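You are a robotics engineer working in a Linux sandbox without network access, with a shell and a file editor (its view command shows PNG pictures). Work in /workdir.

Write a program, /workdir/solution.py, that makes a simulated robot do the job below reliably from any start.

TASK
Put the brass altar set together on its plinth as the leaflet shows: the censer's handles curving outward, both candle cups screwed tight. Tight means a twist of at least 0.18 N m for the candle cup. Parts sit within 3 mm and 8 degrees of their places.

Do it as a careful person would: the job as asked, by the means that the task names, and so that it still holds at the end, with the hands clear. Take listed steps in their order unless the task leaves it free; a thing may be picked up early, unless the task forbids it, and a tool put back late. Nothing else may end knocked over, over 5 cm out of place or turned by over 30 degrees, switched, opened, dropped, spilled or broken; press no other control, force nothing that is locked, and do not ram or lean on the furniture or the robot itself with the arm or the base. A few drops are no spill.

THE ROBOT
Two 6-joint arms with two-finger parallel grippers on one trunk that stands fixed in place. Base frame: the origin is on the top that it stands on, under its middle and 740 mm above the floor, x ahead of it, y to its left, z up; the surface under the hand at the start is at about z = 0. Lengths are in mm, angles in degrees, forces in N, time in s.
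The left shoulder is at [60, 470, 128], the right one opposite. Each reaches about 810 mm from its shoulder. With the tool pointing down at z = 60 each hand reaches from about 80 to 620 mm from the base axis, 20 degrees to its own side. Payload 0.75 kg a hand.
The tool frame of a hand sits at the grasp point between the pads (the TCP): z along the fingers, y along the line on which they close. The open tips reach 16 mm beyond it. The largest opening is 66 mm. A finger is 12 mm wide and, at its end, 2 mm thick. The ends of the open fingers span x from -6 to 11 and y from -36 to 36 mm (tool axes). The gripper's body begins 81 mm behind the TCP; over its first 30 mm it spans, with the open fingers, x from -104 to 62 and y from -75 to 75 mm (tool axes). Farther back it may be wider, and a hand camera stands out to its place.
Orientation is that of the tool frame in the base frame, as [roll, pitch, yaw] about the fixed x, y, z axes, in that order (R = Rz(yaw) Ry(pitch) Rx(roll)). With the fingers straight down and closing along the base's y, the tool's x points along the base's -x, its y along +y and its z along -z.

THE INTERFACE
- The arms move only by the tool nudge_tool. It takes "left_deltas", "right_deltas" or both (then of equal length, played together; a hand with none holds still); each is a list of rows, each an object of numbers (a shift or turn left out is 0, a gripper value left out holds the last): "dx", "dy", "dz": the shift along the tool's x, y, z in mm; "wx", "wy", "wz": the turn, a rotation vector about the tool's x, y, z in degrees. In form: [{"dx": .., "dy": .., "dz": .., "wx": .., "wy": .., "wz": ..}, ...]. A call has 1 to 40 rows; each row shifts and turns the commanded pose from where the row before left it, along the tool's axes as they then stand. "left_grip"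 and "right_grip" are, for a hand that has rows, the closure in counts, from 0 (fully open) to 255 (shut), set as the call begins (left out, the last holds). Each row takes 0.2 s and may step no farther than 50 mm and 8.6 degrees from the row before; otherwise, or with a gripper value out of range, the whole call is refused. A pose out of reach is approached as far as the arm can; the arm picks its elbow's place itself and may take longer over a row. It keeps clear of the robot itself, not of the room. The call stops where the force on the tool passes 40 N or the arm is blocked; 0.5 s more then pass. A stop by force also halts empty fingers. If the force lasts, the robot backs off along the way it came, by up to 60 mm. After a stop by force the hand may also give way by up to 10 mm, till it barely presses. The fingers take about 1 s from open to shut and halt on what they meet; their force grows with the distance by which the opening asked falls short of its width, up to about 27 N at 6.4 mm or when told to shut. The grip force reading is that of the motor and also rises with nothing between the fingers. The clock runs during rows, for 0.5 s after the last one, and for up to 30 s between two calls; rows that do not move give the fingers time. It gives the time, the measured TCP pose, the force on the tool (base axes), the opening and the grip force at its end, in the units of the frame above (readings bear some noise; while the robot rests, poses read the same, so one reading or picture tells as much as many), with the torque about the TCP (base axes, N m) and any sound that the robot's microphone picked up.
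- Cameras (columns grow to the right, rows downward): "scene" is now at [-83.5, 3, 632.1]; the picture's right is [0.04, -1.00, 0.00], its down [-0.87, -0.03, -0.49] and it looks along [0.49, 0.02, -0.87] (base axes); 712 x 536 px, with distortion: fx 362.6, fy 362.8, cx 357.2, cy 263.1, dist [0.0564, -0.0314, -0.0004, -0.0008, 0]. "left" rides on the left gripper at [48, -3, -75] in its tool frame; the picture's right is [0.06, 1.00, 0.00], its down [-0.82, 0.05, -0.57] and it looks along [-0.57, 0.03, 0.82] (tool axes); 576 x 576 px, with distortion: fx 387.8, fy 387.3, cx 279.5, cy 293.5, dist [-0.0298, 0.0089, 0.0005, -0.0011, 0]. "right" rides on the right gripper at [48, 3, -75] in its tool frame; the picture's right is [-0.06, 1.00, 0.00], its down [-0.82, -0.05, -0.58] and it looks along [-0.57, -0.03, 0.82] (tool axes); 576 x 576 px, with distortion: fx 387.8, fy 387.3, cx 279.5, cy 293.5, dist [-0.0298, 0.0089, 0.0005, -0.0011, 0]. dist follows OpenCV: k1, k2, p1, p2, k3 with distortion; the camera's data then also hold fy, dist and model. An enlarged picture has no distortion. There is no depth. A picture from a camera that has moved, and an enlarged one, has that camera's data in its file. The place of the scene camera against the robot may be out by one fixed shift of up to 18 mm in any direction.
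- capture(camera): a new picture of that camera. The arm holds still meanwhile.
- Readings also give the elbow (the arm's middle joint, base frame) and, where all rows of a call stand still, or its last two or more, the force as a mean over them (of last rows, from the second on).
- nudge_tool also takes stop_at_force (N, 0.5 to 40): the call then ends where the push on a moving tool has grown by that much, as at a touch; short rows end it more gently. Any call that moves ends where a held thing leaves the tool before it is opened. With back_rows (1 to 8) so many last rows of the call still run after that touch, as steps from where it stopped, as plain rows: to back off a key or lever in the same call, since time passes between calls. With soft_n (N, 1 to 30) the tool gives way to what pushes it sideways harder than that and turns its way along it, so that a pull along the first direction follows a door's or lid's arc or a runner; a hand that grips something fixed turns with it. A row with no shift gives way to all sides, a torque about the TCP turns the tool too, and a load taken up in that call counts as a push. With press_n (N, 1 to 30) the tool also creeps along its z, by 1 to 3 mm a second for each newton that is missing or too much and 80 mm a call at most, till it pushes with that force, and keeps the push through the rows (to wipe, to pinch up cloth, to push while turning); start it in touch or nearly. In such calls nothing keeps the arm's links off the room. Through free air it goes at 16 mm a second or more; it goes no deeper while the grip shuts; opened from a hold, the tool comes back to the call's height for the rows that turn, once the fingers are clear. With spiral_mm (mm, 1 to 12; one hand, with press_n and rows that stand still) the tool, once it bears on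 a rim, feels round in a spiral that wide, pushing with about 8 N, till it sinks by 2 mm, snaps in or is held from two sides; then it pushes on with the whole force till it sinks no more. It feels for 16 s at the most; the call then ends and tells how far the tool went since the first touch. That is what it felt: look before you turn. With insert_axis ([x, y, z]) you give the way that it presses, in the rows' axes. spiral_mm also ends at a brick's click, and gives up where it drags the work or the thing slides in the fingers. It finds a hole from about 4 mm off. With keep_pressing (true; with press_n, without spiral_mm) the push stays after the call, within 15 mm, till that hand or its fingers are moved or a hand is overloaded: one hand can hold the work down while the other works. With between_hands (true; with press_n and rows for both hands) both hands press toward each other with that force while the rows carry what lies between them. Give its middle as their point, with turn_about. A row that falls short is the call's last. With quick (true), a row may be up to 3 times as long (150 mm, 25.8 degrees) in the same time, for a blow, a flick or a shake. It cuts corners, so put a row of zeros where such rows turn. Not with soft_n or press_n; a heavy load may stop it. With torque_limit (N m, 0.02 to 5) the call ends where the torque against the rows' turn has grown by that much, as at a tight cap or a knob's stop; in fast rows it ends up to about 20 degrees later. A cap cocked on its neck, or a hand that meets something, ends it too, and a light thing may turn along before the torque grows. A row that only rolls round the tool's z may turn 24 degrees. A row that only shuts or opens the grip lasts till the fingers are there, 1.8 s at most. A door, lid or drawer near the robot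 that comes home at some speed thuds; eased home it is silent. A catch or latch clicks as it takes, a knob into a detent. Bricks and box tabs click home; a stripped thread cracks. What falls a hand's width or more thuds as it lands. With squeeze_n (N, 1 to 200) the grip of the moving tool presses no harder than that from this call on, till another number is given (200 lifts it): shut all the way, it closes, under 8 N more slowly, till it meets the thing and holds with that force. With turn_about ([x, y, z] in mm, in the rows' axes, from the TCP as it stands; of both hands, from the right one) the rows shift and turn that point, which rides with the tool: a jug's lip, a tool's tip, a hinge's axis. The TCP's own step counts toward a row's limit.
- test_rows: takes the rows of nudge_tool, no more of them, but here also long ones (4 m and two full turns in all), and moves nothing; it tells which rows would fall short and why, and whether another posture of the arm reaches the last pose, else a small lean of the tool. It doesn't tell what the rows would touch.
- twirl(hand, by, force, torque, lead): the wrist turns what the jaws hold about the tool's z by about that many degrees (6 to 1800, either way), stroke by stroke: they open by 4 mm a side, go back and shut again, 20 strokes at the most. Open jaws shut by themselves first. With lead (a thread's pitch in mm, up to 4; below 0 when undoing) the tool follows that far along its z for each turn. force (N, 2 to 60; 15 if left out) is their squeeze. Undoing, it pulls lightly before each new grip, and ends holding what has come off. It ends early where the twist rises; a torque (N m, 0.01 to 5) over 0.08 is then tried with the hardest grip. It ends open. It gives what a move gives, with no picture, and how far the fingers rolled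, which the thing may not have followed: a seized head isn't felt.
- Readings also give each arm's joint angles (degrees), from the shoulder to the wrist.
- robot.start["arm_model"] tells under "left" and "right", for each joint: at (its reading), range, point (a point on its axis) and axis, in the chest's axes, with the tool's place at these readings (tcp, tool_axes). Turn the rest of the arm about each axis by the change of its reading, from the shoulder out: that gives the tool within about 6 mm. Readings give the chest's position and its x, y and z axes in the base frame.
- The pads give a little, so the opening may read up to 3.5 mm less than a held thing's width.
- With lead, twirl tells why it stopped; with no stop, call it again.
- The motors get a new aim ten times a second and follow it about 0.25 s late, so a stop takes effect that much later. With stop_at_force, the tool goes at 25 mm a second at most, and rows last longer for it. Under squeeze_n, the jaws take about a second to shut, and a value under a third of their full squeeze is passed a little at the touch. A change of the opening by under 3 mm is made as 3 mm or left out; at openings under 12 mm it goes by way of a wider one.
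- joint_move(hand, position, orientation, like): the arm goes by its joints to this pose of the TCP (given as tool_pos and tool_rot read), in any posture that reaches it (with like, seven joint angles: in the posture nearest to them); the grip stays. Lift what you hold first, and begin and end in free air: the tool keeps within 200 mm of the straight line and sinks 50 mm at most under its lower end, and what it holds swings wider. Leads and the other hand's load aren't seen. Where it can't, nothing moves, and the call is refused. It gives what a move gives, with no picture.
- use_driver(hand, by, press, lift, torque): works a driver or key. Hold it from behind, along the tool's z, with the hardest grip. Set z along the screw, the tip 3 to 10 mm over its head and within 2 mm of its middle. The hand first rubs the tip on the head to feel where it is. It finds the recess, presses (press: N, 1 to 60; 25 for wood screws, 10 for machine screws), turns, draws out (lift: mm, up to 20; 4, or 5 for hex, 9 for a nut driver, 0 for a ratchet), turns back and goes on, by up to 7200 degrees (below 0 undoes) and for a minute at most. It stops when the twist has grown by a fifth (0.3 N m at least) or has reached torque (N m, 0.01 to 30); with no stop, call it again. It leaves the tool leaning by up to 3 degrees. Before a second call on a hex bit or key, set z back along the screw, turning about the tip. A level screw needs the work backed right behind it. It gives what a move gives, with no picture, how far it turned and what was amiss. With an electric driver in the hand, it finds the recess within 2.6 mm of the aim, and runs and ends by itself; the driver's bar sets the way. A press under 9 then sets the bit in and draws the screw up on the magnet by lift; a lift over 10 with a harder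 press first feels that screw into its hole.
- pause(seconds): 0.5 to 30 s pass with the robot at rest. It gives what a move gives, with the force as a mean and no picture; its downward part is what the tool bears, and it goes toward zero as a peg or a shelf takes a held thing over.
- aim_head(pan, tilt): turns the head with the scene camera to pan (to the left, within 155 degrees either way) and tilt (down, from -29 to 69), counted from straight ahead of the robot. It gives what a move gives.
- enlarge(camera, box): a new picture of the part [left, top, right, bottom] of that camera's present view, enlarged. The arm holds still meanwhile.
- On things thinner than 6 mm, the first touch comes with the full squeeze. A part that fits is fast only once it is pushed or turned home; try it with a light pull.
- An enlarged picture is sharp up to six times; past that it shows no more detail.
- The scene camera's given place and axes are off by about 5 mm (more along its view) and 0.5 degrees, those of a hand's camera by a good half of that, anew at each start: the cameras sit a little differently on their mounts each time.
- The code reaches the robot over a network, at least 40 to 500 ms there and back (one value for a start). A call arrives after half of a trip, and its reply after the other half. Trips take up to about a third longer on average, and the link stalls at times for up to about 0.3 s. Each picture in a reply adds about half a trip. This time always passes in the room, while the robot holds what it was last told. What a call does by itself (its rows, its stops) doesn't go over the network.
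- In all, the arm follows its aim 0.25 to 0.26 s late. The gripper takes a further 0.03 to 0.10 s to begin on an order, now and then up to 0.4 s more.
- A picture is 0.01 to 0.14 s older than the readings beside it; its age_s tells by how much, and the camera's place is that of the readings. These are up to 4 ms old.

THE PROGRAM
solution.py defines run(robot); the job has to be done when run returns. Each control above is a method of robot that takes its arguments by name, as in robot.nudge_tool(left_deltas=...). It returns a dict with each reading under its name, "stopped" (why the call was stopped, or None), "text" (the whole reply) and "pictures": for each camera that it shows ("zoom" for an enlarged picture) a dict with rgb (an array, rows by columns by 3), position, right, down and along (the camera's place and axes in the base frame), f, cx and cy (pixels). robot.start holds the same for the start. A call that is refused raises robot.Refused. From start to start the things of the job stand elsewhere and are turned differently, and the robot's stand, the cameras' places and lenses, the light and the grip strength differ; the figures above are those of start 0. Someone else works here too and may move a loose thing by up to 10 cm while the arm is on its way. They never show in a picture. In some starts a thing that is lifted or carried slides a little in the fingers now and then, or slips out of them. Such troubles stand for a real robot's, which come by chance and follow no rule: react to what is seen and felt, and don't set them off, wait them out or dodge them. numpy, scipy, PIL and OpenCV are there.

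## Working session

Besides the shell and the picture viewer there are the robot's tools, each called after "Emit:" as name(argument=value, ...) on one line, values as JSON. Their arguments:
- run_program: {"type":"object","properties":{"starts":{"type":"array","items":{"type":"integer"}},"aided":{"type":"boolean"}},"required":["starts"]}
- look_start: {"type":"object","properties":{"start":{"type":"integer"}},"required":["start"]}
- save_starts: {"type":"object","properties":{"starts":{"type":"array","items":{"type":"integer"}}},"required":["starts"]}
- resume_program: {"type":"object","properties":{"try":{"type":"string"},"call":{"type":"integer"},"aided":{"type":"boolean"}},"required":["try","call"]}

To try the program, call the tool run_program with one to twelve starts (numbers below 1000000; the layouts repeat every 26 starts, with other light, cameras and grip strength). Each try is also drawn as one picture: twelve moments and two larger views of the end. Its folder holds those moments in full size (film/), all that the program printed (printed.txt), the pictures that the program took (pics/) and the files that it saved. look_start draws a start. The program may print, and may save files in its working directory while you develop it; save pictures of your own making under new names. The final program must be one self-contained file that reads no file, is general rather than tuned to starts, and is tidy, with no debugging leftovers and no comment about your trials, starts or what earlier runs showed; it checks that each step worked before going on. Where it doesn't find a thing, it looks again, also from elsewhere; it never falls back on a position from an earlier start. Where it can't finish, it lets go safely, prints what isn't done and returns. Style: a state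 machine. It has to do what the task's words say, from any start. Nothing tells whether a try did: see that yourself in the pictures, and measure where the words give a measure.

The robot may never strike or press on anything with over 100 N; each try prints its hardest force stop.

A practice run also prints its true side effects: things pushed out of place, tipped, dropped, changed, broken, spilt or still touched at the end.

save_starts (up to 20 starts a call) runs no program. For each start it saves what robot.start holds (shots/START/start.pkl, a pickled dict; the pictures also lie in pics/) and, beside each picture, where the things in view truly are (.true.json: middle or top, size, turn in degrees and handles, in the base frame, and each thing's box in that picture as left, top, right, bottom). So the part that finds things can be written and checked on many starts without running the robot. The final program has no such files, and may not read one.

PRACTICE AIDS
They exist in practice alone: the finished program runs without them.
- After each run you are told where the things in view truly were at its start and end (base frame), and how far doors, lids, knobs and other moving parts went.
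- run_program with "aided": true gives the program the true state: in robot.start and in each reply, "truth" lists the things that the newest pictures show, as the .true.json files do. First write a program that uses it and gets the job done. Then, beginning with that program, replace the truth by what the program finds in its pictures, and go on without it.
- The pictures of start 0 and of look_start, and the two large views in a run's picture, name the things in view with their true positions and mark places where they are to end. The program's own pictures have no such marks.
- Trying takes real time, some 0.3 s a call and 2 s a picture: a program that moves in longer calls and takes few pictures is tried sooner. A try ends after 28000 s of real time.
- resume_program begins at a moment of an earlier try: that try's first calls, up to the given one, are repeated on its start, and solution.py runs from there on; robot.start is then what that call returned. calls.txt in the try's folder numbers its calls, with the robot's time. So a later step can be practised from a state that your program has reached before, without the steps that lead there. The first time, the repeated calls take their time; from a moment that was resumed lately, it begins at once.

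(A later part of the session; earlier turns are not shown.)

```bash
cd /workdir; cat src/c_vision.py
```

```text
from b_shapes import *


# ---------------------------------------------------------------- frames and how well they are known

class Frame:
    """A pose relative to a parent frame."""

    size = 6

    def __init__(self, T, parent=None):
        self.T, self.parent = T, parent

    def move(self, step):
        self.T = self.T @ from_twist(step)

    def levers(self):
        """The twists of the frame that a unit step in each of its unknowns brings about."""
        return np.eye(6)

    def chain(self):
        return [self] + (self.parent.chain() if self.parent else [])

    @property
    def world(self):
        return self.parent.world @ self.T if self.parent else self.T


class Body(Frame):
    """A frame with a shape."""

    def __init__(self, mesh, T, parent=None):
        super().__init__(T, parent)
        self.mesh = mesh

    @property
    def middle(self):
        return apply(self.world, self.mesh.middle)


class Belief:
    """The joint uncertainty of all frames that pictures can correct."""

    def __init__(self):
        self.slots, self.covariance = {}, np.zeros((0, 0))

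    def reset(self, frame, sigma, axes=None):
        """Starts the frame's uncertainty anew."""
        if frame not in self.slots:
            self.slots[frame] = np.arange(frame.size) + len(self.covariance)
            self.covariance = np.pad(self.covariance, (0, frame.size))
        slot = self.slots[frame]
        self.covariance[slot, :] = self.covariance[:, slot] = 0
        self.loosen(frame, sigma, axes)

    def loosen(self, frame, sigma, axes=None):
        """Adds uncertainty: mm along and degrees about the axes of a pose in the world, or the frame's own."""
        spread = np.diag(np.asarray(sigma, float))
        if axes is not None:
            T = inverse(frame.world) @ axes
            R, swept = T[:3, :3], np.radians(np.cross(T[:3, 3], T[:3, :3].T)).T
            spread = np.block([[R, swept], [np.zeros((3, 3)), R]]) @ spread
        self.covariance[np.ix_(self.slots[frame], self.slots[frame])] += spread @ spread.T

    def fade(self, frame, keep, sigma):
        """Keeps only a share of what is known of a frame that wanders about its parent."""
        frame.T = from_twist(to_twist(frame.T) * keep)
        self.covariance[self.slots[frame], :] *= keep
        self.covariance[:, self.slots[frame]] *= keep
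        self.loosen(frame, np.sqrt(1 - keep ** 2) * np.asarray(sigma))

    def forget(self, frame):
        kept = np.setdiff1d(np.arange(len(self.covariance)), self.slots.pop(frame))
        self.covariance = self.covariance[np.ix_(kept, kept)]
        self.slots = {other: np.searchsorted(kept, slot) for other, slot in self.slots.items()}

    def move(self, step):
        for frame, slot in self.slots.items():
            frame.move(step[slot])

    def save(self):
        return dict(self.slots), self.covariance.copy(), [dict(vars(frame)) for frame in self.slots]

    def restore(self, saved):
        self.slots, self.covariance = dict(saved[0]), saved[1].copy()
        for frame, state in zip(self.slots, saved[2]):
            vars(frame).update(state)

    def levers(self, body, camera, points, slopes):
        """How the unknowns move points of a body, relative to a camera, along the given directions."""
        J = np.zeros((len(points), len(self.covariance)))
        carrying, viewing = body.chain(), camera.chain()
        for frame in set(carrying) ^ set(viewing):
            if frame in self.slots:
                T = frame.world
                turning = np.radians(np.cross(points - T[:3, 3], slopes))
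                J[:, self.slots[frame]] = np.c_[slopes @ T[:3, :3], turning @ T[:3, :3]] @ frame.levers()
                J[:, self.slots[frame]] *= 1 if frame in carrying else -1
        return J

    def doubt(self, body, point, other):
        """The covariance, in world axes, of a point of a body relative to another frame."""
        J = self.levers(body, other, np.tile(apply(body.world, point), (3, 1)), np.eye(3))
        return J @ self.covariance @ J.T


# ---------------------------------------------------------------- pictures

TABLE = np.array([(-130, -680), (730, 680)])


def on_table(points, border=0):
    """Which points lie over the part of the table on which things can be."""
    return np.all((points[..., :2] > TABLE[0] + border) & (points[..., :2] < TABLE[1] - border), axis=-1)


def camera_pose(picture):
    axes = np.array([picture["right"], picture["down"], picture["along"]], float).T
    return pose(orthonormal(axes), picture["position"])


class View:
    """An undistorted picture and the frame of the camera that took it."""

    def __init__(self, picture, frame):
        self.frame = frame
        self.focal = np.array([picture["f"], picture.get("fy", picture["f"])], float)
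        self.centre = np.array([picture["cx"], picture["cy"]], float)
        rgb = np.ascontiguousarray(picture["rgb"], np.uint8)
        self.size = np.array(rgb.shape[1::-1])
        if picture.get("dist") is not None:
            K = np.array([[self.focal[0], 0, self.centre[0]], [0, self.focal[1], self.centre[1]], [0, 0, 1]])
            maps = cv2.initUndistortRectifyMap(K, np.asarray(picture["dist"], float), None, K,
                                               rgb.shape[1::-1], cv2.CV_32FC1)
            rgb = cv2.remap(rgb, *maps, cv2.INTER_CUBIC, borderMode=cv2.BORDER_REPLICATE)
        self.rgb = cv2.GaussianBlur(rgb.astype(np.float32), (0, 0), 0.6)

    def pixels(self, points):
        """Pixels of points given in the camera's frame."""
        return points[..., :2] / np.maximum(points[..., 2:], 1.0) * self.focal + self.centre

    def project(self, points):
        return self.pixels(apply(inverse(self.frame.world), points))

    def scale(self, point):
        """Pixels to the millimetre at a point."""
        return self.focal[0] / max(apply(inverse(self.frame.world), point)[2], 1.0)

    def rays(self, pixels):
        flat = (np.asarray(pixels, float) - self.centre) / self.focal
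        return np.concatenate([flat, np.ones(flat.shape[:-1] + (1,))], axis=-1)

    def on_level(self, pixels, z):
        """Where the lines of sight through the pixels reach the height z."""
        T = self.frame.world
        d = self.rays(pixels) @ T[:3, :3].T
        return T[:3, 3] + d * (z - T[2, 3]) / np.minimum(d[..., 2:], -1e-3)

    def holds(self, pixels, border=0):
        return np.all((pixels >= border) & (pixels <= self.size - 1 - border), axis=-1)

    def shows(self, body):
        points = apply(inverse(self.frame.world) @ body.world, body.mesh.vertices)
        return np.mean(self.holds(self.pixels(points)) & (points[:, 2] > 20)) > 0.25

    def sample(self, pixels):
        return cv2.remap(self.rgb, pixels.astype(np.float32), None, cv2.INTER_LINEAR, borderMode=cv2.BORDER_REPLICATE)

    @cached_property
    def tones(self):
        """For each material a map from -1 to 1 of how much a pixel looks like it."""
        logs = np.log(np.maximum(self.rgb, 0) + 12)
        red, yellow = logs[..., 0] - logs[..., 1], logs[..., 1] - logs[..., 2]
        columns, rows = np.mgrid[4:self.size[0]:8, 4:self.size[1]:8].reshape(2, -1)
        table = on_table(self.on_level(np.c_[columns, rows], 0)) & (red + yellow < -0.2)[rows, columns]
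        if table.sum() > 100:
            red = red - np.median(red[rows, columns][table]) - 0.21
            yellow = yellow - np.median(yellow[rows, columns][table]) - 0.17
        brass = (yellow - 0.6 * red - 0.27) / 0.12
        glare = (self.rgb[..., :2].min(2) - 225) / 30
        maps = {"brass": np.maximum(brass, np.minimum(glare, 0.4)),
                "red wood": np.minimum(red - 0.17, red - yellow - 0.12) / 0.1,
                "light wood": np.minimum(np.minimum(red - 0.08, yellow - 0.12), 0.15 - np.abs(yellow - red - 0.03)) / 0.06,
                "paper": np.minimum((0.3 - np.abs(red + yellow - 0.11)) / 0.1, logs.mean(2) * 3 - 12.5)}
        return {material: np.clip(tone, -1, 1) for material, tone in maps.items()}

    def cast(self, bodies, pixels):
        """For each pixel the index of the nearest body (-1 for none) and its depth."""
        rays = self.rays(pixels).astype(np.float32)
        nearness, index = np.full(len(rays), 1e-6, np.float32), np.full(len(rays), -1)
        to_camera = inverse(self.frame.world)
        for k, body in enumerate(bodies):
            vertices = apply(to_camera @ body.world, body.mesh.vertices)
            if vertices[:, 2].max() < 1:
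                continue
            outline = self.pixels(vertices)
            near = np.flatnonzero(np.all((pixels >= outline.min(0)) & (pixels <= outline.max(0)), axis=1))
            if not len(near):
                continue
            a, b, c = vertices[body.mesh.faces.T]
            planes = np.array([np.cross(b, c), np.cross(c, a), np.cross(a, b)])
            volume = np.sum(planes[0] * a, axis=1)
            front = volume < -1e-3
            if not front.any():
                continue
            planes = (planes[:, front] / volume[front, None]).astype(np.float32)
            u, v, w = planes @ rays[near].T
            found = ((u + v + w) * (np.minimum(np.minimum(u, v), w) >= 0)).max(0)
            nearer = found > nearness[near]
            nearness[near[nearer]], index[near[nearer]] = found[nearer], k
        return index, 1 / nearness

    def paint(self, canvas, mesh, T, value, zoom=1.0, corner=(0, 0)):
        """Fills the silhouette of a mesh on a canvas that shows the picture, zoomed, from a corner on."""
        T = inverse(self.frame.world) @ T
        vertices = apply(T, mesh.vertices)
        front = np.sum((mesh.normals @ T[:3, :3].T) * vertices[mesh.faces[:, 0]], axis=1) < 0
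        faces = mesh.faces[front & (vertices[mesh.faces, 2].min(1) > 10)]
        pixels = (self.pixels(vertices) + 0.5) * zoom - 0.5 - corner
        for triangle in np.round(np.clip(pixels, -3e4, 3e4) * 8).astype(np.int32)[faces]:
            cv2.fillConvexPoly(canvas, triangle, value, cv2.LINE_8, 3)

    def hiding(self, body, bodies):
        """The bodies that may cover the given one or be taken for it."""
        eye = self.frame.world[:3, 3]
        distance = np.linalg.norm(body.middle - eye)
        return [other for other in bodies if other is not body and (
            other.mesh.material == body.mesh.material
            or other.mesh.material in ("black", "brass") and np.linalg.norm(other.middle - eye) < distance + 20)]


class Evidence:
    """A view's tone of one material, zoomed, and without an opinion where certain bodies are."""

    def __init__(self, view, material, hiding, zoom):
        self.view, self.zoom = view, zoom
        self.tone = cv2.resize(view.tones[material], None, fx=zoom, fy=zoom, interpolation=cv2.INTER_AREA)
        hidden = np.zeros(self.tone.shape, np.uint8)
        for body in hiding:
            view.paint(hidden, body.mesh, body.world, 1, zoom)
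        self.tone[cv2.dilate(hidden, np.ones((3, 3))) > 0] = 0

    def blobs(self, least):
        """The pixels, in the view, of each patch on the table that is larger than so many square millimetres."""
        count, labels = cv2.connectedComponents((self.tone > 0.45).astype(np.uint8))
        blobs = []
        for label in np.flatnonzero(np.bincount(labels.ravel())[1:] > 5) + 1:
            pixels = (np.argwhere(labels == label)[:, ::-1] + 0.5) / self.zoom - 0.5
            point = self.view.on_level(pixels.mean(0), 20)
            if on_table(point) and len(pixels) > least * (self.view.scale(point) * self.zoom) ** 2:
                blobs.append(pixels)
        return sorted(blobs, key=len, reverse=True)

    def match(self, mesh, T, window):
        """Slides a silhouette about by up to so many pixels: its best score, 2 at most, and its offset there."""
        window = int(window * self.zoom) + 1
        pixels = self.view.project(apply(T, mesh.vertices)) * self.zoom
        low, high = (np.clip(p, -window, np.array(self.tone.shape[::-1]) + window).astype(int)
                     for p in (pixels.min(0), pixels.max(0)))
        corner, size = low - 5, high - low + 11
        inside = np.zeros(size[::-1], np.uint8)
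        self.view.paint(inside, mesh, T, 1, self.zoom, corner)
        if not inside.any():
            return 0.0, np.zeros(2)
        ring = cv2.dilate(inside, np.ones((7, 7))) - inside
        template = (inside / inside.sum() - ring / max(ring.sum(), 1)).astype(np.float32)
        patch = cv2.warpAffine(self.tone, np.c_[np.eye(2), window - corner], tuple(map(int, size + 2 * window)))
        _, score, _, best = cv2.minMaxLoc(cv2.matchTemplate(patch, template, cv2.TM_CCORR))
        return score, (np.array(best) - window) / self.zoom


# ---------------------------------------------------------------- fitting shapes to pictures

# The mix of the logarithms of red, green and blue by which a material stands out from the others.
STANDS_OUT = {"brass": (0, 1, -1), "red wood": (1, -1, 0), "light wood": (1, 0, -1), "paper": (1, 0, -0.5),
              "black": (0, -0.4, -0.4)}
Marks = namedtuple("Marks", "view body points normals targets weights outline found")


def edge_samples(view, body, bodies, spacing=5.0):
    """Visible points on a body's edges, their normals in the picture, and which of them are outline."""
    mesh = body.mesh
    T = inverse(view.frame.world) @ body.world
    vertices = apply(T, mesh.vertices)
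    front = (np.sum((mesh.normals @ T[:3, :3].T) * vertices[mesh.faces[:, 0]], axis=1) < 0)[mesh.sides]
    drawn = (front[:, 0] != front[:, 1]) | (mesh.creased & front.all(1))
    edges = mesh.edges[drawn & (vertices[mesh.edges, 2].min(1) > 15)]
    ends = view.pixels(vertices[edges])
    lengths = np.linalg.norm(ends[:, 1] - ends[:, 0], axis=1)
    total = np.cumsum(lengths)
    places = np.arange(spacing / 2, lengths.sum(), max(spacing, lengths.sum() / 1200))
    k = np.searchsorted(total, places)
    along = 1 - (total[k] - places) / lengths[k]
    a, b = vertices[edges[k].T]
    points = a + (b - a) * (along * a[:, 2] / (along * a[:, 2] + (1 - along) * b[:, 2]))[:, None]
    normals = unit(ends[k, 1] - ends[k, 0])[:, ::-1] * (1, -1)
    inside = view.holds(view.pixels(points), 5)
    points, normals = points[inside], normals[inside]
    pixels = view.pixels(points)
    index, depth = view.cast(bodies, np.vstack([pixels, pixels + 1.5 * normals, pixels - 1.5 * normals]))
    index, depth = index.reshape(3, -1), depth.reshape(3, -1)
    alike = np.array([other.mesh.material == mesh.material for other in bodies] + [False])[index[1:]]
    mine = index[1:] == bodies.index(body)
    covered = (~mine & (depth[1:] < points[:, 2] - 4)).any(0)
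    visible = (depth[0] > points[:, 2] - 0.7) & mine.any(0) & ~covered
    normals = np.where((alike[0] & ~alike[1])[:, None], -normals, normals)
    return apply(inverse(T), points[visible]), normals[visible], (alike[0] != alike[1])[visible]


def find_edges(view, body, samples, reach):
    """Looks along the normals of a body's edges for the matching steps in the picture."""
    points, normals, outline = (v[samples[2] | (reach < 4.5)] for v in samples)
    if not len(points):
        return None
    pixels = view.project(apply(body.world, points))
    steps = np.arange(-np.ceil(reach) - 4, np.ceil(reach) + 4.1, 0.5)
    line = pixels[:, None] + normals[:, None] * steps[:, None]
    tangent = (normals[:, ::-1] * (1, -1))[:, None]
    colours = sum(view.sample(line + tangent * t) for t in (-1.5, 0, 1.5)) / 3
    logs = np.log(colours + 12)
    ratio = logs @ np.array(STANDS_OUT[body.mesh.material], np.float32)
    drop = (ratio[:, :-6] - ratio[:, 6:]) / 0.22
    change = np.linalg.norm(logs[:, :-4] - logs[:, 4:], axis=2)[:, 1:-1] / 0.22
    strength = np.where(outline[:, None], drop, change)
    offsets = steps[3:-3]
    peak = np.zeros(strength.shape, bool)
    peak[:, 1:-1] = (strength[:, 1:-1] >= strength[:, :-2]) & (strength[:, 1:-1] > strength[:, 2:])
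    window = np.where(outline, reach, min(reach, 3.0))[:, None]
    score = np.tanh(strength / 1.5) * np.exp(-0.5 * (offsets / window) ** 2) * peak * (np.abs(offsets) <= window)
    best, rows = score.argmax(1), np.arange(len(points))
    found = (score[rows, best] > 0) & (strength[rows, best] > 0.55)

    # The edge lies where the colour changes fastest; a parabola gives the fraction of a pixel.
    patch = colours[rows[:, None], np.clip(best[:, None] + 3 + np.arange(-5, 6), 0, len(steps) - 1)]
    slope = np.einsum("nkc,nc->nk", patch[:, 2:] - patch[:, :-2], unit(patch[:, 8] - patch[:, 2]))
    top = slope[:, 2:-2].argmax(1) + 2
    before, middle, after = (slope[rows, top + d] for d in (-1, 0, 1))
    fraction = np.clip(0.5 * (before - after) / np.minimum(before - 2 * middle + after, -1e-6), -1, 1)
    offset = offsets[best] + 0.5 * (top - 4 + fraction)

    # Neighbouring points share their errors, so a body counts as a limited number of them.
    weights = found * np.tanh(strength[rows, best] / 1.5) * np.where(outline, 1.0, 0.3)
    weights /= (1 + weights.sum() / 30) * (0.4 ** 2 + (0.15 * view.scale(body.middle)) ** 2)
    return Marks(view, body, points, normals, pixels + normals * offset[:, None], weights, outline, found)


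def misses(marks):
    """How far, in pixels, each edge point lies from the step that was found for it."""
    return np.sum((marks.view.project(apply(marks.body.world, marks.points)) - marks.targets) * marks.normals, axis=1)


class Fit:
    """Corrects a belief until the edges of bodies match the views: each sighting is a view and a body."""

    def __init__(self, belief, sightings, bodies, reach=None):
        self.belief = belief
        self.prior = np.linalg.inv(belief.covariance)
        self.moved = np.zeros(len(self.prior))
        reach = reach or self.align(sightings, bodies)
        for reach in [r for r in (30, 20, 12, 7, 4, 3, 2.5) if r <= reach]:
            marks = (find_edges(view, body, edge_samples(view, body, bodies), reach) for view, body in sightings)
            self.marks = [m for m in marks if m]
            for tolerance in (reach, reach * 0.6, reach * 0.45):
                information = self.adjust(tolerance)
        belief.covariance = np.linalg.inv(information)
        self.surprise = np.sqrt(self.moved @ self.prior @ self.moved)

    def move(self, step):
        self.belief.move(step)
        self.moved += step

    def levers(self, view, body, points, directions):
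        """How many pixels the unknowns move points of a body along directions in the picture."""
        camera, points = view.frame.world, apply(body.world, points)
        seen = apply(inverse(camera), points)
        slopes = directions * view.focal / np.maximum(seen[:, 2:], 20)
        slopes = np.c_[slopes, -np.sum(slopes * seen[:, :2], axis=1) / np.maximum(seen[:, 2], 20)]
        return self.belief.levers(body, view.frame, points, slopes @ camera[:3, :3].T)

    def align(self, sightings, bodies):
        """Slides uncertain bodies onto their colours, and tells how far their edges may still be out."""
        covariance = self.belief.covariance.copy()

        def spread(view, body, point):
            J = self.levers(view, body, np.array([point, point]), np.eye(2))
            return J, J @ covariance @ J.T

        for view, body in sightings:
            J, S = spread(view, body, body.mesh.middle)
            window = 3.5 * np.sqrt(np.linalg.eigvalsh(S)[-1])
            if window > 10 and body.mesh.material in view.tones:
                size = body.mesh.radius * view.scale(body.middle)
                evidence = Evidence(view, body.mesh.material, view.hiding(body, bodies), min(1.0, 60 / size))
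                score, offset = evidence.match(body.mesh, body.world, min(window, 200))
                if score > 0.4:
                    gain = covariance @ J.T @ np.linalg.inv(S + np.eye(2) * (1.5 + 0.02 * size) ** 2)
                    self.move(gain @ offset)
                    covariance -= gain @ J @ covariance
        variances = [np.trace(spread(view, body, corner)[1]) for view, body in sightings
                     for corner in (body.mesh.low, body.mesh.high)]
        return max(7, 3 * np.sqrt(max(variances, default=0)))

    def adjust(self, tolerance):
        """One robust least-squares step."""
        information, pull = self.prior.copy(), self.prior @ self.moved
        for marks in self.marks:
            J = self.levers(marks.view, marks.body, marks.points, marks.normals)
            used = np.flatnonzero(J.any(0))
            J, miss = J[:, used], misses(marks)
            weights = marks.weights / (1 + (miss / tolerance) ** 2) ** 2
            information[np.ix_(used, used)] += J.T @ (J * weights[:, None])
            pull[used] += J.T @ (miss * weights)
        self.move(-np.linalg.solve(information, pull))
        return information

    def agreement(self, body=None, view=None):
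        """The share of outline points that the pictures bear out, and how many there are."""
        chosen = [m for m in self.marks if body in (None, m.body) and view in (None, m.view)]
        hits = sum(np.sum(m.outline & m.found & (np.abs(misses(m)) < 1.0 + 0.3 * m.view.scale(m.body.middle)))
                   for m in chosen)
        count = sum(np.sum(m.outline) for m in chosen)
        return hits / max(count, 1), count
```

```bash
cd /workdir; cat src/d_arm.py src/e_world.py
```

```text
from c_vision import *


# ---------------------------------------------------------------- the arms

class Trouble(Exception):
    """A step did not go as planned."""


UPPER_ARM = np.array([59.55, 0.0, 300.0])
FOREARM, WRIST_TO_TOOL = 300.0, 199.8
JOINT_LIMITS = np.array([(-165, -92, 38, -165, 18, -165), (165, 62, 168, 165, 120, 165)], float)
ARM_BASE = Mesh("black", lathe([(115, -128), (115, -60), (70, 40)], 12), spacing=15)
UPPER_LINK = Mesh("black", stack([(z, -35, x, -52, 52) for z, x in ((-30, 35), (240, 35), (270, 90), (335, 90))]), spacing=15)
FORE_LINK = Mesh("black", loft([(70, 100, -30), (70, 90, 130), (60, 80, 330)]), spacing=15)

# How far things may be from where they are read: the joints, the shoulder's place and tilt, two lengths, the tool.
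LINKAGE_SIGMA = [2.5] * 6 + [2.5] * 3 + [0.6] * 2 + [2.5] * 2 + [1.2] * 3
SLACK_SIGMA = [0.4] * 3 + [0.12] * 3
MOUNT_SIGMA = [3.0] * 3 + [0.3] * 3


def link_poses(joints, lengths=(0.0, 0.0)):
    """The upper arm, the forearm and the tool, seen from the shoulder."""
    a, s, e, r, p, t = np.moveaxis(joints, -1, 0)
    upper = spin("z", a) @ spin("y", s)
    fore = upper @ shift(UPPER_ARM[0], 0, UPPER_ARM[2] + lengths[0]) @ spin("y", e)
    wrist = fore @ shift(z=FOREARM + lengths[1]) @ spin("z", r) @ spin("y", p) @ spin("z", t)
    return upper, fore, wrist @ shift(z=WRIST_TO_TOOL)


def joints_for(T):
    """The joint angles for tool poses seen from the shoulder; the arm is stretched where they are out of reach."""
    wrist = T[..., :3, 3] - WRIST_TO_TOOL * T[..., :3, 2]
    upper, offset = np.linalg.norm(UPPER_ARM), np.arctan2(UPPER_ARM[0], UPPER_ARM[2])
    bend = np.arccos(np.clip((np.sum(wrist ** 2, axis=-1) - upper ** 2 - FOREARM ** 2) / (2 * upper * FOREARM), -1, 1))
    lean = np.arctan2(np.hypot(wrist[..., 0], wrist[..., 1]), wrist[..., 2])
    lean = lean - np.arctan2(FOREARM * np.sin(bend), upper + FOREARM * np.cos(bend))
    a, s, e = heading(wrist), np.degrees(lean - offset), np.degrees(bend + offset)
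    M = inverse(spin("z", a) @ spin("y", s + e)) @ T
    p = np.degrees(np.arccos(np.clip(M[..., 2, 2], -1, 1)))
    return np.stack([a, s, e, heading(M[..., :2, 2]), p, 180 - heading(M[..., 2, :2]) % 360], axis=-1)


def strain(joints):
    """A cost that grows towards the joints' limits and is infinite beyond them."""
    room = np.minimum(joints - JOINT_LIMITS[0], JOINT_LIMITS[1] - joints)
    cost = np.sum(np.maximum(1 - room / (20, 20, 25, 60, 20, 30), 0) ** 2, axis=-1)
    return np.where(room.min(axis=-1) < 0, np.inf, cost)


class Linkage(Frame):
    """Where the tool is, given the joints' readings and the small errors of the arm."""

    size = len(LINKAGE_SIGMA)

    def __init__(self, shoulder):
        super().__init__(shoulder)
        self.shoulder, self.joints, self.errors = shoulder, np.zeros(6), np.zeros(self.size)

    def poses(self, joints, errors=None):
        errors = self.errors if errors is None else errors
        base = self.shoulder @ from_twist(np.r_[errors[6:11], 0])
        upper, fore, tool = link_poses(joints + errors[:6], errors[11:13])
        return base @ upper, base @ fore, base @ tool @ pose(p=errors[13:])

    def solve(self, T):
        """The readings at which the tool truly has the given poses."""
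        base = self.shoulder @ from_twist(np.r_[self.errors[6:11], 0])
        wanted = joints_for(inverse(base) @ T @ pose(p=-self.errors[13:]))
        longer = link_poses(wanted, self.errors[11:13])[2]
        return 2 * wanted - joints_for(longer) - self.errors[:6]

    def turn(self, joints):
        self.joints, self.T, self.known_levers = joints, self.poses(joints)[2], None

    def move(self, step):
        levers = self.known_levers
        self.errors = self.errors + step
        self.turn(self.joints)
        self.known_levers = levers

    def levers(self):
        if self.known_levers is None:
            moved = np.array([self.poses(self.joints, self.errors + step)[2] for step in np.eye(self.size) * 0.01])
            self.known_levers = to_twist(inverse(self.T) @ moved).T / 0.01
        return self.known_levers


class Arm:
    """One arm: its frames and bodies, and how it is moved despite the play of its joints."""

    def __init__(self, robot, side, belief):
        self.robot, self.side, self.belief = robot, side, belief
        self.shoulder = pose(p=np.add(robot.start["chest position"], robot.start["arm_model"][side]["point"][1]).round())
        self.linkage = Linkage(self.shoulder)
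        self.tool = Frame(np.eye(4), self.linkage)
        self.links = [Body(ARM_BASE, self.shoulder), Body(UPPER_LINK, np.eye(4)), Body(FORE_LINK, np.eye(4))]
        self.fingers = [Body(mesh, np.eye(4), self.tool) for mesh in FINGER_ENDS + FINGER_ROOTS]
        self.bodies = self.links + self.fingers + [Body(HAND, np.eye(4), self.tool)]
        self.camera = Frame(inverse(self.read_pose(robot.start)) @ camera_pose(robot.start["pictures"][side]), self.tool)
        for frame, sigma in ((self.linkage, LINKAGE_SIGMA), (self.tool, SLACK_SIGMA), (self.camera, MOUNT_SIGMA)):
            belief.reset(frame, sigma)
        self.take(robot.start)
        self.aim, self.aim_known = self.joints, False
        self.trim = np.zeros((2, 6))
        self.load = None

    @property
    def joints(self):
        return self.linkage.joints

    @property
    def pose(self):
        return self.tool.world

    def read_pose(self, reply):
        turn = Rotation.from_euler("xyz", reply[self.side + "_tool_rot"], degrees=True)
        return pose(turn.as_matrix(), reply[self.side + "_tool_pos"])

    def take(self, reply):
        self.reply, self.opening = reply, reply[self.side + "_opening"]
        for finger, sign in zip(self.fingers, (1, -1, 1, -1)):
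            finger.T = shift(y=sign * self.opening / 2)
        joints = joints_for(inverse(self.shoulder) @ self.read_pose(reply))
        self.belief.fade(self.tool, np.exp(-np.linalg.norm(joints - self.joints) / 60), SLACK_SIGMA)
        self.linkage.turn(joints)
        self.links[1].T, self.links[2].T, _ = self.linkage.poses(joints)

    def solve(self, T):
        return self.linkage.solve(T @ inverse(self.tool.T))

    def view(self):
        return View(self.robot.capture(camera=self.side)["pictures"][self.side], self.camera)

    def call(self, control, **arguments):
        """Runs one of the robot's controls; a stop or a refusal is trouble."""
        try:
            self.take(getattr(self.robot, control)(**arguments))
        except self.robot.Refused as refusal:
            self.aim, self.aim_known = self.joints, False
            raise Trouble(f"{control} was refused: {refusal}")
        if self.reply["stopped"]:
            self.aim, self.aim_known = self.joints, False
            raise Trouble(f"the {self.side} arm was stopped: {self.reply['stopped']}")

    def play_band(self, joints):
        """How far the aim leads each joint while it turns backwards, and while it turns forwards."""
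        reach = (spin("y", joints[1])[0, :3] @ UPPER_ARM + FOREARM * np.sin(np.radians(joints[1] + joints[2]))) / 400
        return self.trim + [(-0.12, -0.1 - 2.1 * reach, -0.6, -0.17, -0.27, -0.17),
                            (0.14, 0.55 - 0.85 * reach, 0.3, 0.17, 0.2, 0.15)]

    def regain(self):
        """Gives the arm an absolute aim where it stands, since rows only add to the last aim."""
        self.aim, self.aim_known = self.joints + self.play_band(self.joints).mean(0), True
        T = self.shoulder @ link_poses(self.aim)[2]
        self.call("joint_move", hand=self.side, position=T[:3, 3].tolist(),
                  orientation=Rotation.from_matrix(T[:3, :3]).as_euler("xyz", degrees=True).tolist())

    def follow(self, path, still=1, **options):
        """Takes the joints through the given readings, one to a row, and tells which way each went last."""
        aims, last, lead, ways = [self.aim], self.joints, self.aim - self.joints, np.zeros(6, int)
        for joints in path:
            moving = np.abs(joints - last) > 0.04
            ways, last = np.where(moving, np.sign(joints - last), ways), np.where(moving, joints, last)
            backwards, forwards = self.play_band(joints)
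            aim = joints + np.select([ways > 0, ways < 0], [forwards, backwards], lead)
            distance, angle = gap(*link_poses(np.array([aims[-1], aim]))[2])
            aims += list(np.linspace(aims[-1], aim, 2 + int(max(distance / 42, angle / 7.5)))[1:])
        poses = link_poses(np.array(aims + aims[-1:] * still))[2]
        rows = [dict(zip(("dx", "dy", "dz", "wx", "wy", "wz"), row))
                for row in to_twist(inverse(poses[:-1]) @ poses[1:]).tolist()]
        self.aim = aims[-1]
        for first in range(0, len(rows), 40):
            self.call("nudge_tool", **{self.side + "_deltas": rows[first:first + 40]}, **options)
        return ways

    def line(self, start, goal, pace):
        """Readings that take the tool straight from one pose to another, so many millimetres apart."""
        distance, angle = gap(start, goal)
        steps = 1 + int(max(distance, 4 * angle) / pace)
        return self.solve(np.array([blend(start, goal, f) for f in np.arange(1, steps + 1) / steps]))

    @staticmethod
    def sweep(corners, pace, ease=True):
        """Readings that lead through corners, the tool at most so many millimetres apart, gently at both ends."""
        dense = np.vstack([np.linspace(a, b, 12, endpoint=False) for a, b in zip(corners, corners[1:])] + [corners[-1]])
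        poses = link_poses(dense)[2]
        distance, angle = gap(poses[:-1], poses[1:])
        steps = np.maximum.reduce([distance, 4.5 * angle, 4.5 * np.abs(np.diff(dense, axis=0)).max(1)])
        along = np.r_[0, np.cumsum(steps)]
        ramp = np.cumsum(np.minimum(pace, (4 if ease else pace) * 1.7 ** np.arange(200.0).clip(0, 20)))
        half = np.r_[ramp[ramp < along[-1] / 2 - 2], along[-1] / 2]
        places = np.r_[half, along[-1] - half[-2::-1], along[-1]]
        return np.array([np.interp(places, along, column) for column in dense.T]).T

    def glide(self, goal, pace=4.0, free=True, **options):
        """Moves the tool straight to a pose; in free air, what it misses by improves the play bands."""
        path = self.line(self.pose, goal, pace)
        if np.any((path < JOINT_LIMITS[0] - 9) | (path > JOINT_LIMITS[1] + 5.5)):
            raise Trouble(f"the {self.side} arm cannot go straight there")
        ways = self.follow(path, **options)
        if free:
            self.trim += np.clip(path[-1] - self.joints, -1, 1) * np.where(ways == [[-1], [1]], 0.4, 0.15 * np.abs(ways))

    def settle(self, goal, point=PINCH, tolerance=0.5, tries=6):
        """Glides until a point of the tool is close enough to where the goal has it, and tells how close."""
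        for attempt in range(tries + 1):
            miss = apply(goal, point) - apply(self.pose, point)
            miss = np.linalg.norm(miss * (1, 1, 0.3))
            if attempt == tries or miss < tolerance * (1 + 0.15 * attempt) and gap(goal, self.pose)[1] < 1:
                return miss
            self.glide(goal)

    def grip(self, opening):
        counts = int(np.clip(255 * (1 - opening / FULL_OPENING), 0, 255))
        self.call("nudge_tool", **{self.side + "_deltas": [{"dx": 0.0}], self.side + "_grip": counts})
from d_arm import *


# ---------------------------------------------------------------- what is where

CAMERA_POLE = Body(Mesh("black", skin([lathe([(r, z)], 12)[0] + (x, 0, 0) for r, x, z in (
    (60, 0, 0), (60, 0, 20), (38, -9, 21), (38, -200, 450))]), spacing=15), np.eye(4))
ON_THE_TABLE = (0.0, 0.0, 0.15, 0.25, 0.25, 0.0)
PERCHED = (0.0, 0.0, 8.0, 10.0, 10.0, 0.0)
Guess = namedtuple("Guess", "score kind pose")


class Thing(Body):
    """A thing that pictures have shown; quality tells how well it matched them."""

    def __init__(self, kind, T):
        super().__init__(kind.mesh, T)
        self.kind, self.quality = kind, 0.0


def overlap(a, b):
    """Whether two bodies come close as seen from above."""
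    if np.linalg.norm((a.middle - b.middle)[:2]) > a.mesh.radius + b.mesh.radius:
        return False
    first, second = (apply(body.world, body.mesh.cloud)[:, :2] for body in (a, b))
    return KDTree(second).query(first[::5])[0].min() < 3


class World:
    """The arms, the things on the table, and the looking that keeps track of them."""

    def __init__(self, robot):
        self.robot, self.belief = robot, Belief()
        self.arms = [Arm(robot, side, self.belief) for side in ("left", "right")]
        stand = Frame(np.eye(4))
        self.head = Frame(np.eye(4), stand)
        self.eye = Frame(np.eye(4), self.head)
        self.belief.reset(stand, (8, 8, 8, 0.05, 0.05, 0.05))
        self.belief.reset(self.eye, (4, 4, 6, 0.5, 0.5, 0.5))
        self.lens = None
        self.things, self.seated = [], {}

    @property
    def bodies(self):
        return self.things + [body for arm in self.arms for body in arm.bodies] + [CAMERA_POLE]

    @property
    def plinth(self):
        return next(iter(self.all_of(PLINTH)), None)

    def all_of(self, kind):
        return [thing for thing in self.things if thing.kind is kind]

    def loose(self, kind=None):
        return [thing for thing in self.things if thing.parent is None and thing.kind in ([kind] if kind else PARTS)]

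    def add(self, kind, T):
        """Adds a thing that lies on the table or, where it overlaps another, perhaps on that."""
        thing = Thing(kind, T)
        perched = kind in PARTS and any(overlap(thing, other) for other in self.things if other.kind is not LEAFLET)
        self.things.append(thing)
        self.belief.reset(thing, np.add(PERCHED if perched else ON_THE_TABLE, (15, 15, 0, 0, 0, 6)), pose(p=thing.middle))
        return thing

    def forget(self, thing):
        """Drops a thing, and all that it bears, from what is known."""
        for other in [other for other in self.things if thing in other.chain()]:
            self.things.remove(other)
            self.belief.forget(other)
        self.seated = {name: part for name, part in self.seated.items() if part in self.things}

    def attach(self, thing, parent, T, sigma, axes=None):
        """Puts a thing at a pose in the world, from where it moves with the parent."""
        thing.parent, thing.T = parent, inverse(parent.world) @ T if parent else T
        self.belief.reset(thing, sigma, axes)

    def bearer(self, name):
        return self.seated[PLACES[name].bearer] if PLACES[name].bearer else self.plinth

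    def seat(self, name):
        return self.bearer(name).world @ PLACES[name].seat

    # ------------------------------------------------------------ pictures

    def overview(self):
        self.lens = self.robot.capture(camera="scene")["pictures"]["scene"]
        self.head.T = camera_pose(self.lens)
        return View(self.lens, self.eye)

    def closeup(self, point, radius):
        """An enlarged picture, from the scene camera, of what lies within a radius of a point."""
        lens = self.lens
        x, y, z = apply(inverse(self.eye.world), point)
        K = np.array([[lens["f"], 0, lens["cx"]], [0, lens.get("fy", lens["f"]), lens["cy"]], [0, 0, 1]])
        middle = cv2.projectPoints(np.array([[x, y, z]]), np.zeros(3), np.zeros(3), K,
                                   np.asarray(lens.get("dist", np.zeros(5)), float))[0].ravel()
        size = np.array(lens["rgb"].shape[1::-1])
        half = np.clip(radius * lens["f"] / z * np.hypot(z, np.hypot(x, y)) / z, 50, size.min() / 2 - 1)
        middle = np.clip(middle, half, size - half)
        box = [int(v) for v in np.r_[middle - half, middle + half]]
        return View(self.robot.enlarge(camera="scene", box=box)["pictures"]["zoom"], self.eye)

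    def look(self, views, watched, reach=None):
        """Corrects the belief from the views, and tells which of the watched bodies they bear out."""
        saved, watched = self.belief.save(), list(watched)
        while True:
            sightings = [(view, body) for body in watched for view in views if view.shows(body)]
            if not sightings:
                return []
            self.fit = fit = Fit(self.belief, sightings, self.bodies, reach)
            shares = {body: fit.agreement(body) for body in watched}
            shares = {body: share for body, (share, count) in shares.items() if count >= 10}
            worst = min(shares, key=shares.get, default=None)
            if worst is None or shares[worst] > 0.5:
                return list(shares)
            self.belief.restore(saved)
            watched.remove(worst)

    # ------------------------------------------------------------ finding things

    def survey(self, view, zoom=True):
        """Forgets things that a view no longer shows where they were, and identifies what is new in it."""
        if not self.all_of(LEAFLET):
            self.find_leaflet(view)
        for kind in (PLINTH, BLOCK):
            for blob in [] if self.all_of(kind) else self.evidence(view, kind.mesh.material).blobs(600)[:2]:
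                if self.identify(view, blob, [kind], zoom):
                    break
        for part in self.loose():
            if self.support(view, part) < 0.4:
                self.forget(part)
        tried = []
        for _ in range(30):
            blobs = [blob for blob in self.evidence(view, "brass").blobs(150)
                     if not any(np.abs(blob.mean(0) - pixel).max() < 2 for pixel in tried)]
            if not blobs or all(len(self.all_of(kind)) >= kind.count for kind in PARTS):
                break
            tried.append(blobs[0].mean(0))
            self.identify(view, blobs[0], PARTS, zoom)

    def evidence(self, view, material, zoom=1.0):
        """What the view shows of a material, apart from the known bodies."""
        hiding = [body for body in self.bodies if body.mesh.material in (material, "black", "brass", "paper")]
        evidence = Evidence(view, material, hiding, min(1.0, zoom))
        if material != "brass":
            evidence.tone[Evidence(view, "brass", [], evidence.zoom).tone > 0.45] = 0
        return evidence

    def support(self, view, thing):
        """How much of a thing's colour the view shows where the thing should be visible."""
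        points = apply(thing.world, thing.mesh.cloud[::max(1, len(thing.mesh.cloud) // 300)])
        pixels = view.project(points)
        pixels = pixels[view.holds(pixels)]
        index = view.cast(self.bodies, pixels)[0]
        columns, rows = np.round(pixels[index == self.bodies.index(thing)]).astype(int).T
        if len(rows) < 0.3 * len(points):
            return 1.0
        return np.mean(cv2.dilate(view.tones[thing.mesh.material], np.ones((3, 3)))[rows, columns])

    def find_leaflet(self, view):
        """The leaflet stands facing the robot, so its near edge tells where to begin the fit."""
        evidence = self.evidence(view, "paper")
        points = view.on_level(np.mgrid[:view.size[0], :view.size[1]].T, 0)
        evidence.tone[~on_table(points, 10) | (points[..., 0] < 200)] = 0
        for blob in evidence.blobs(15000)[:1]:
            points = view.on_level(blob, 0)
            front = np.percentile(points[:, 0], 3)
            y = np.mean(np.percentile(points[points[:, 0] < front + 50, 1], (2, 98)))
            leaflet = self.add(LEAFLET, shift(front + LEAFLET.mesh.high[1], y) @ spin("z", 90))
            view = copy.copy(view)
            view.frame = Frame(view.frame.world)
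            Fit(self.belief, [(view, leaflet)], self.bodies, 12)

    def identify(self, view, blob, kinds, zoom):
        """Finds the kind and pose that best explain a patch of colour, and adds that thing."""
        points = view.on_level(blob, 20)
        extent = np.linalg.norm(points - points.mean(0), axis=1).max()
        close = self.closeup(points.mean(0), extent + 50) if zoom else view
        best = None
        for rests in ("steady", "fallen"):
            guesses = self.guesses(close, view, blob, kinds, rests)
            for guess in map(partial(self.refine, close), guesses):
                best = guess if best is None or guess.score > best.score else best
            if best and best.score > 0.85:
                break
        if best is None or best.score < 0.55:
            return None
        thing = self.add(best.kind, best.pose)
        thing.quality = best.score
        Fit(self.belief, [(close, thing)], self.bodies, 4)
        if len(self.all_of(best.kind)) > best.kind.count:
            self.forget(min(self.loose(best.kind), key=lambda part: part.quality))
        return thing

    def guesses(self, close, view, blob, kinds, rests):
        """The likeliest few ways in which things of the given kinds can lie to give that silhouette."""
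        points = view.on_level(blob, 20)
        scale = close.scale(points.mean(0))
        extent = np.linalg.norm(points - points.mean(0), axis=1).max()
        evidence = self.evidence(close, kinds[0].mesh.material, min(1.0, 45 / extent) / scale)
        found = []
        for kind in kinds:
            for rest in getattr(kind, rests):
                height = apply(rest, kind.mesh.middle)[2]
                x, y, _ = view.on_level(blob.mean(0), height)
                pixel, tried = close.project((x, y, height)), []
                for yaw in range(0, 360 // len(kind.copies) if abs(rest[2, 2]) > 0.99 else 360, 15 if kind.round else 10):
                    T = shift(x, y) @ spin("z", yaw) @ rest
                    score, offset = evidence.match(kind.mesh, T, (18 + 0.7 * abs(extent - kind.mesh.radius)) * scale)
                    tried.append(Guess(score, kind, pose(p=close.on_level(pixel + offset, height) - (x, y, height)) @ T))
                scores = np.array([guess.score for guess in tried])
                peaks = (scores >= np.roll(scores, 1)) & (scores >= np.roll(scores, -1))
                found += itertools.compress(tried, peaks)
        found.sort(key=lambda guess: -guess.score)
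        return [guess for guess in found[:4] if guess.score > max(0.5, found[0].score - 0.35)]

    def refine(self, view, guess):
        """Fits a guess to the edges in a view and scores it from 0 to 1, leaving the belief as it was."""
        saved = self.belief.save()
        scale = view.scale(guess.pose[:3, 3])
        evidence = self.evidence(view, guess.kind.mesh.material, 1.5 / scale)
        thing = self.add(guess.kind, guess.pose)
        fit = Fit(self.belief, [(view, thing)], self.bodies, max(7, (3 + 0.06 * thing.mesh.radius) * scale))
        score = 0.5 * fit.agreement()[0] + 0.25 * evidence.match(thing.mesh, thing.world, 0)[0]
        refined = Guess(score, guess.kind, thing.world)
        self.things.remove(thing)
        self.belief.restore(saved)
        return refined
```

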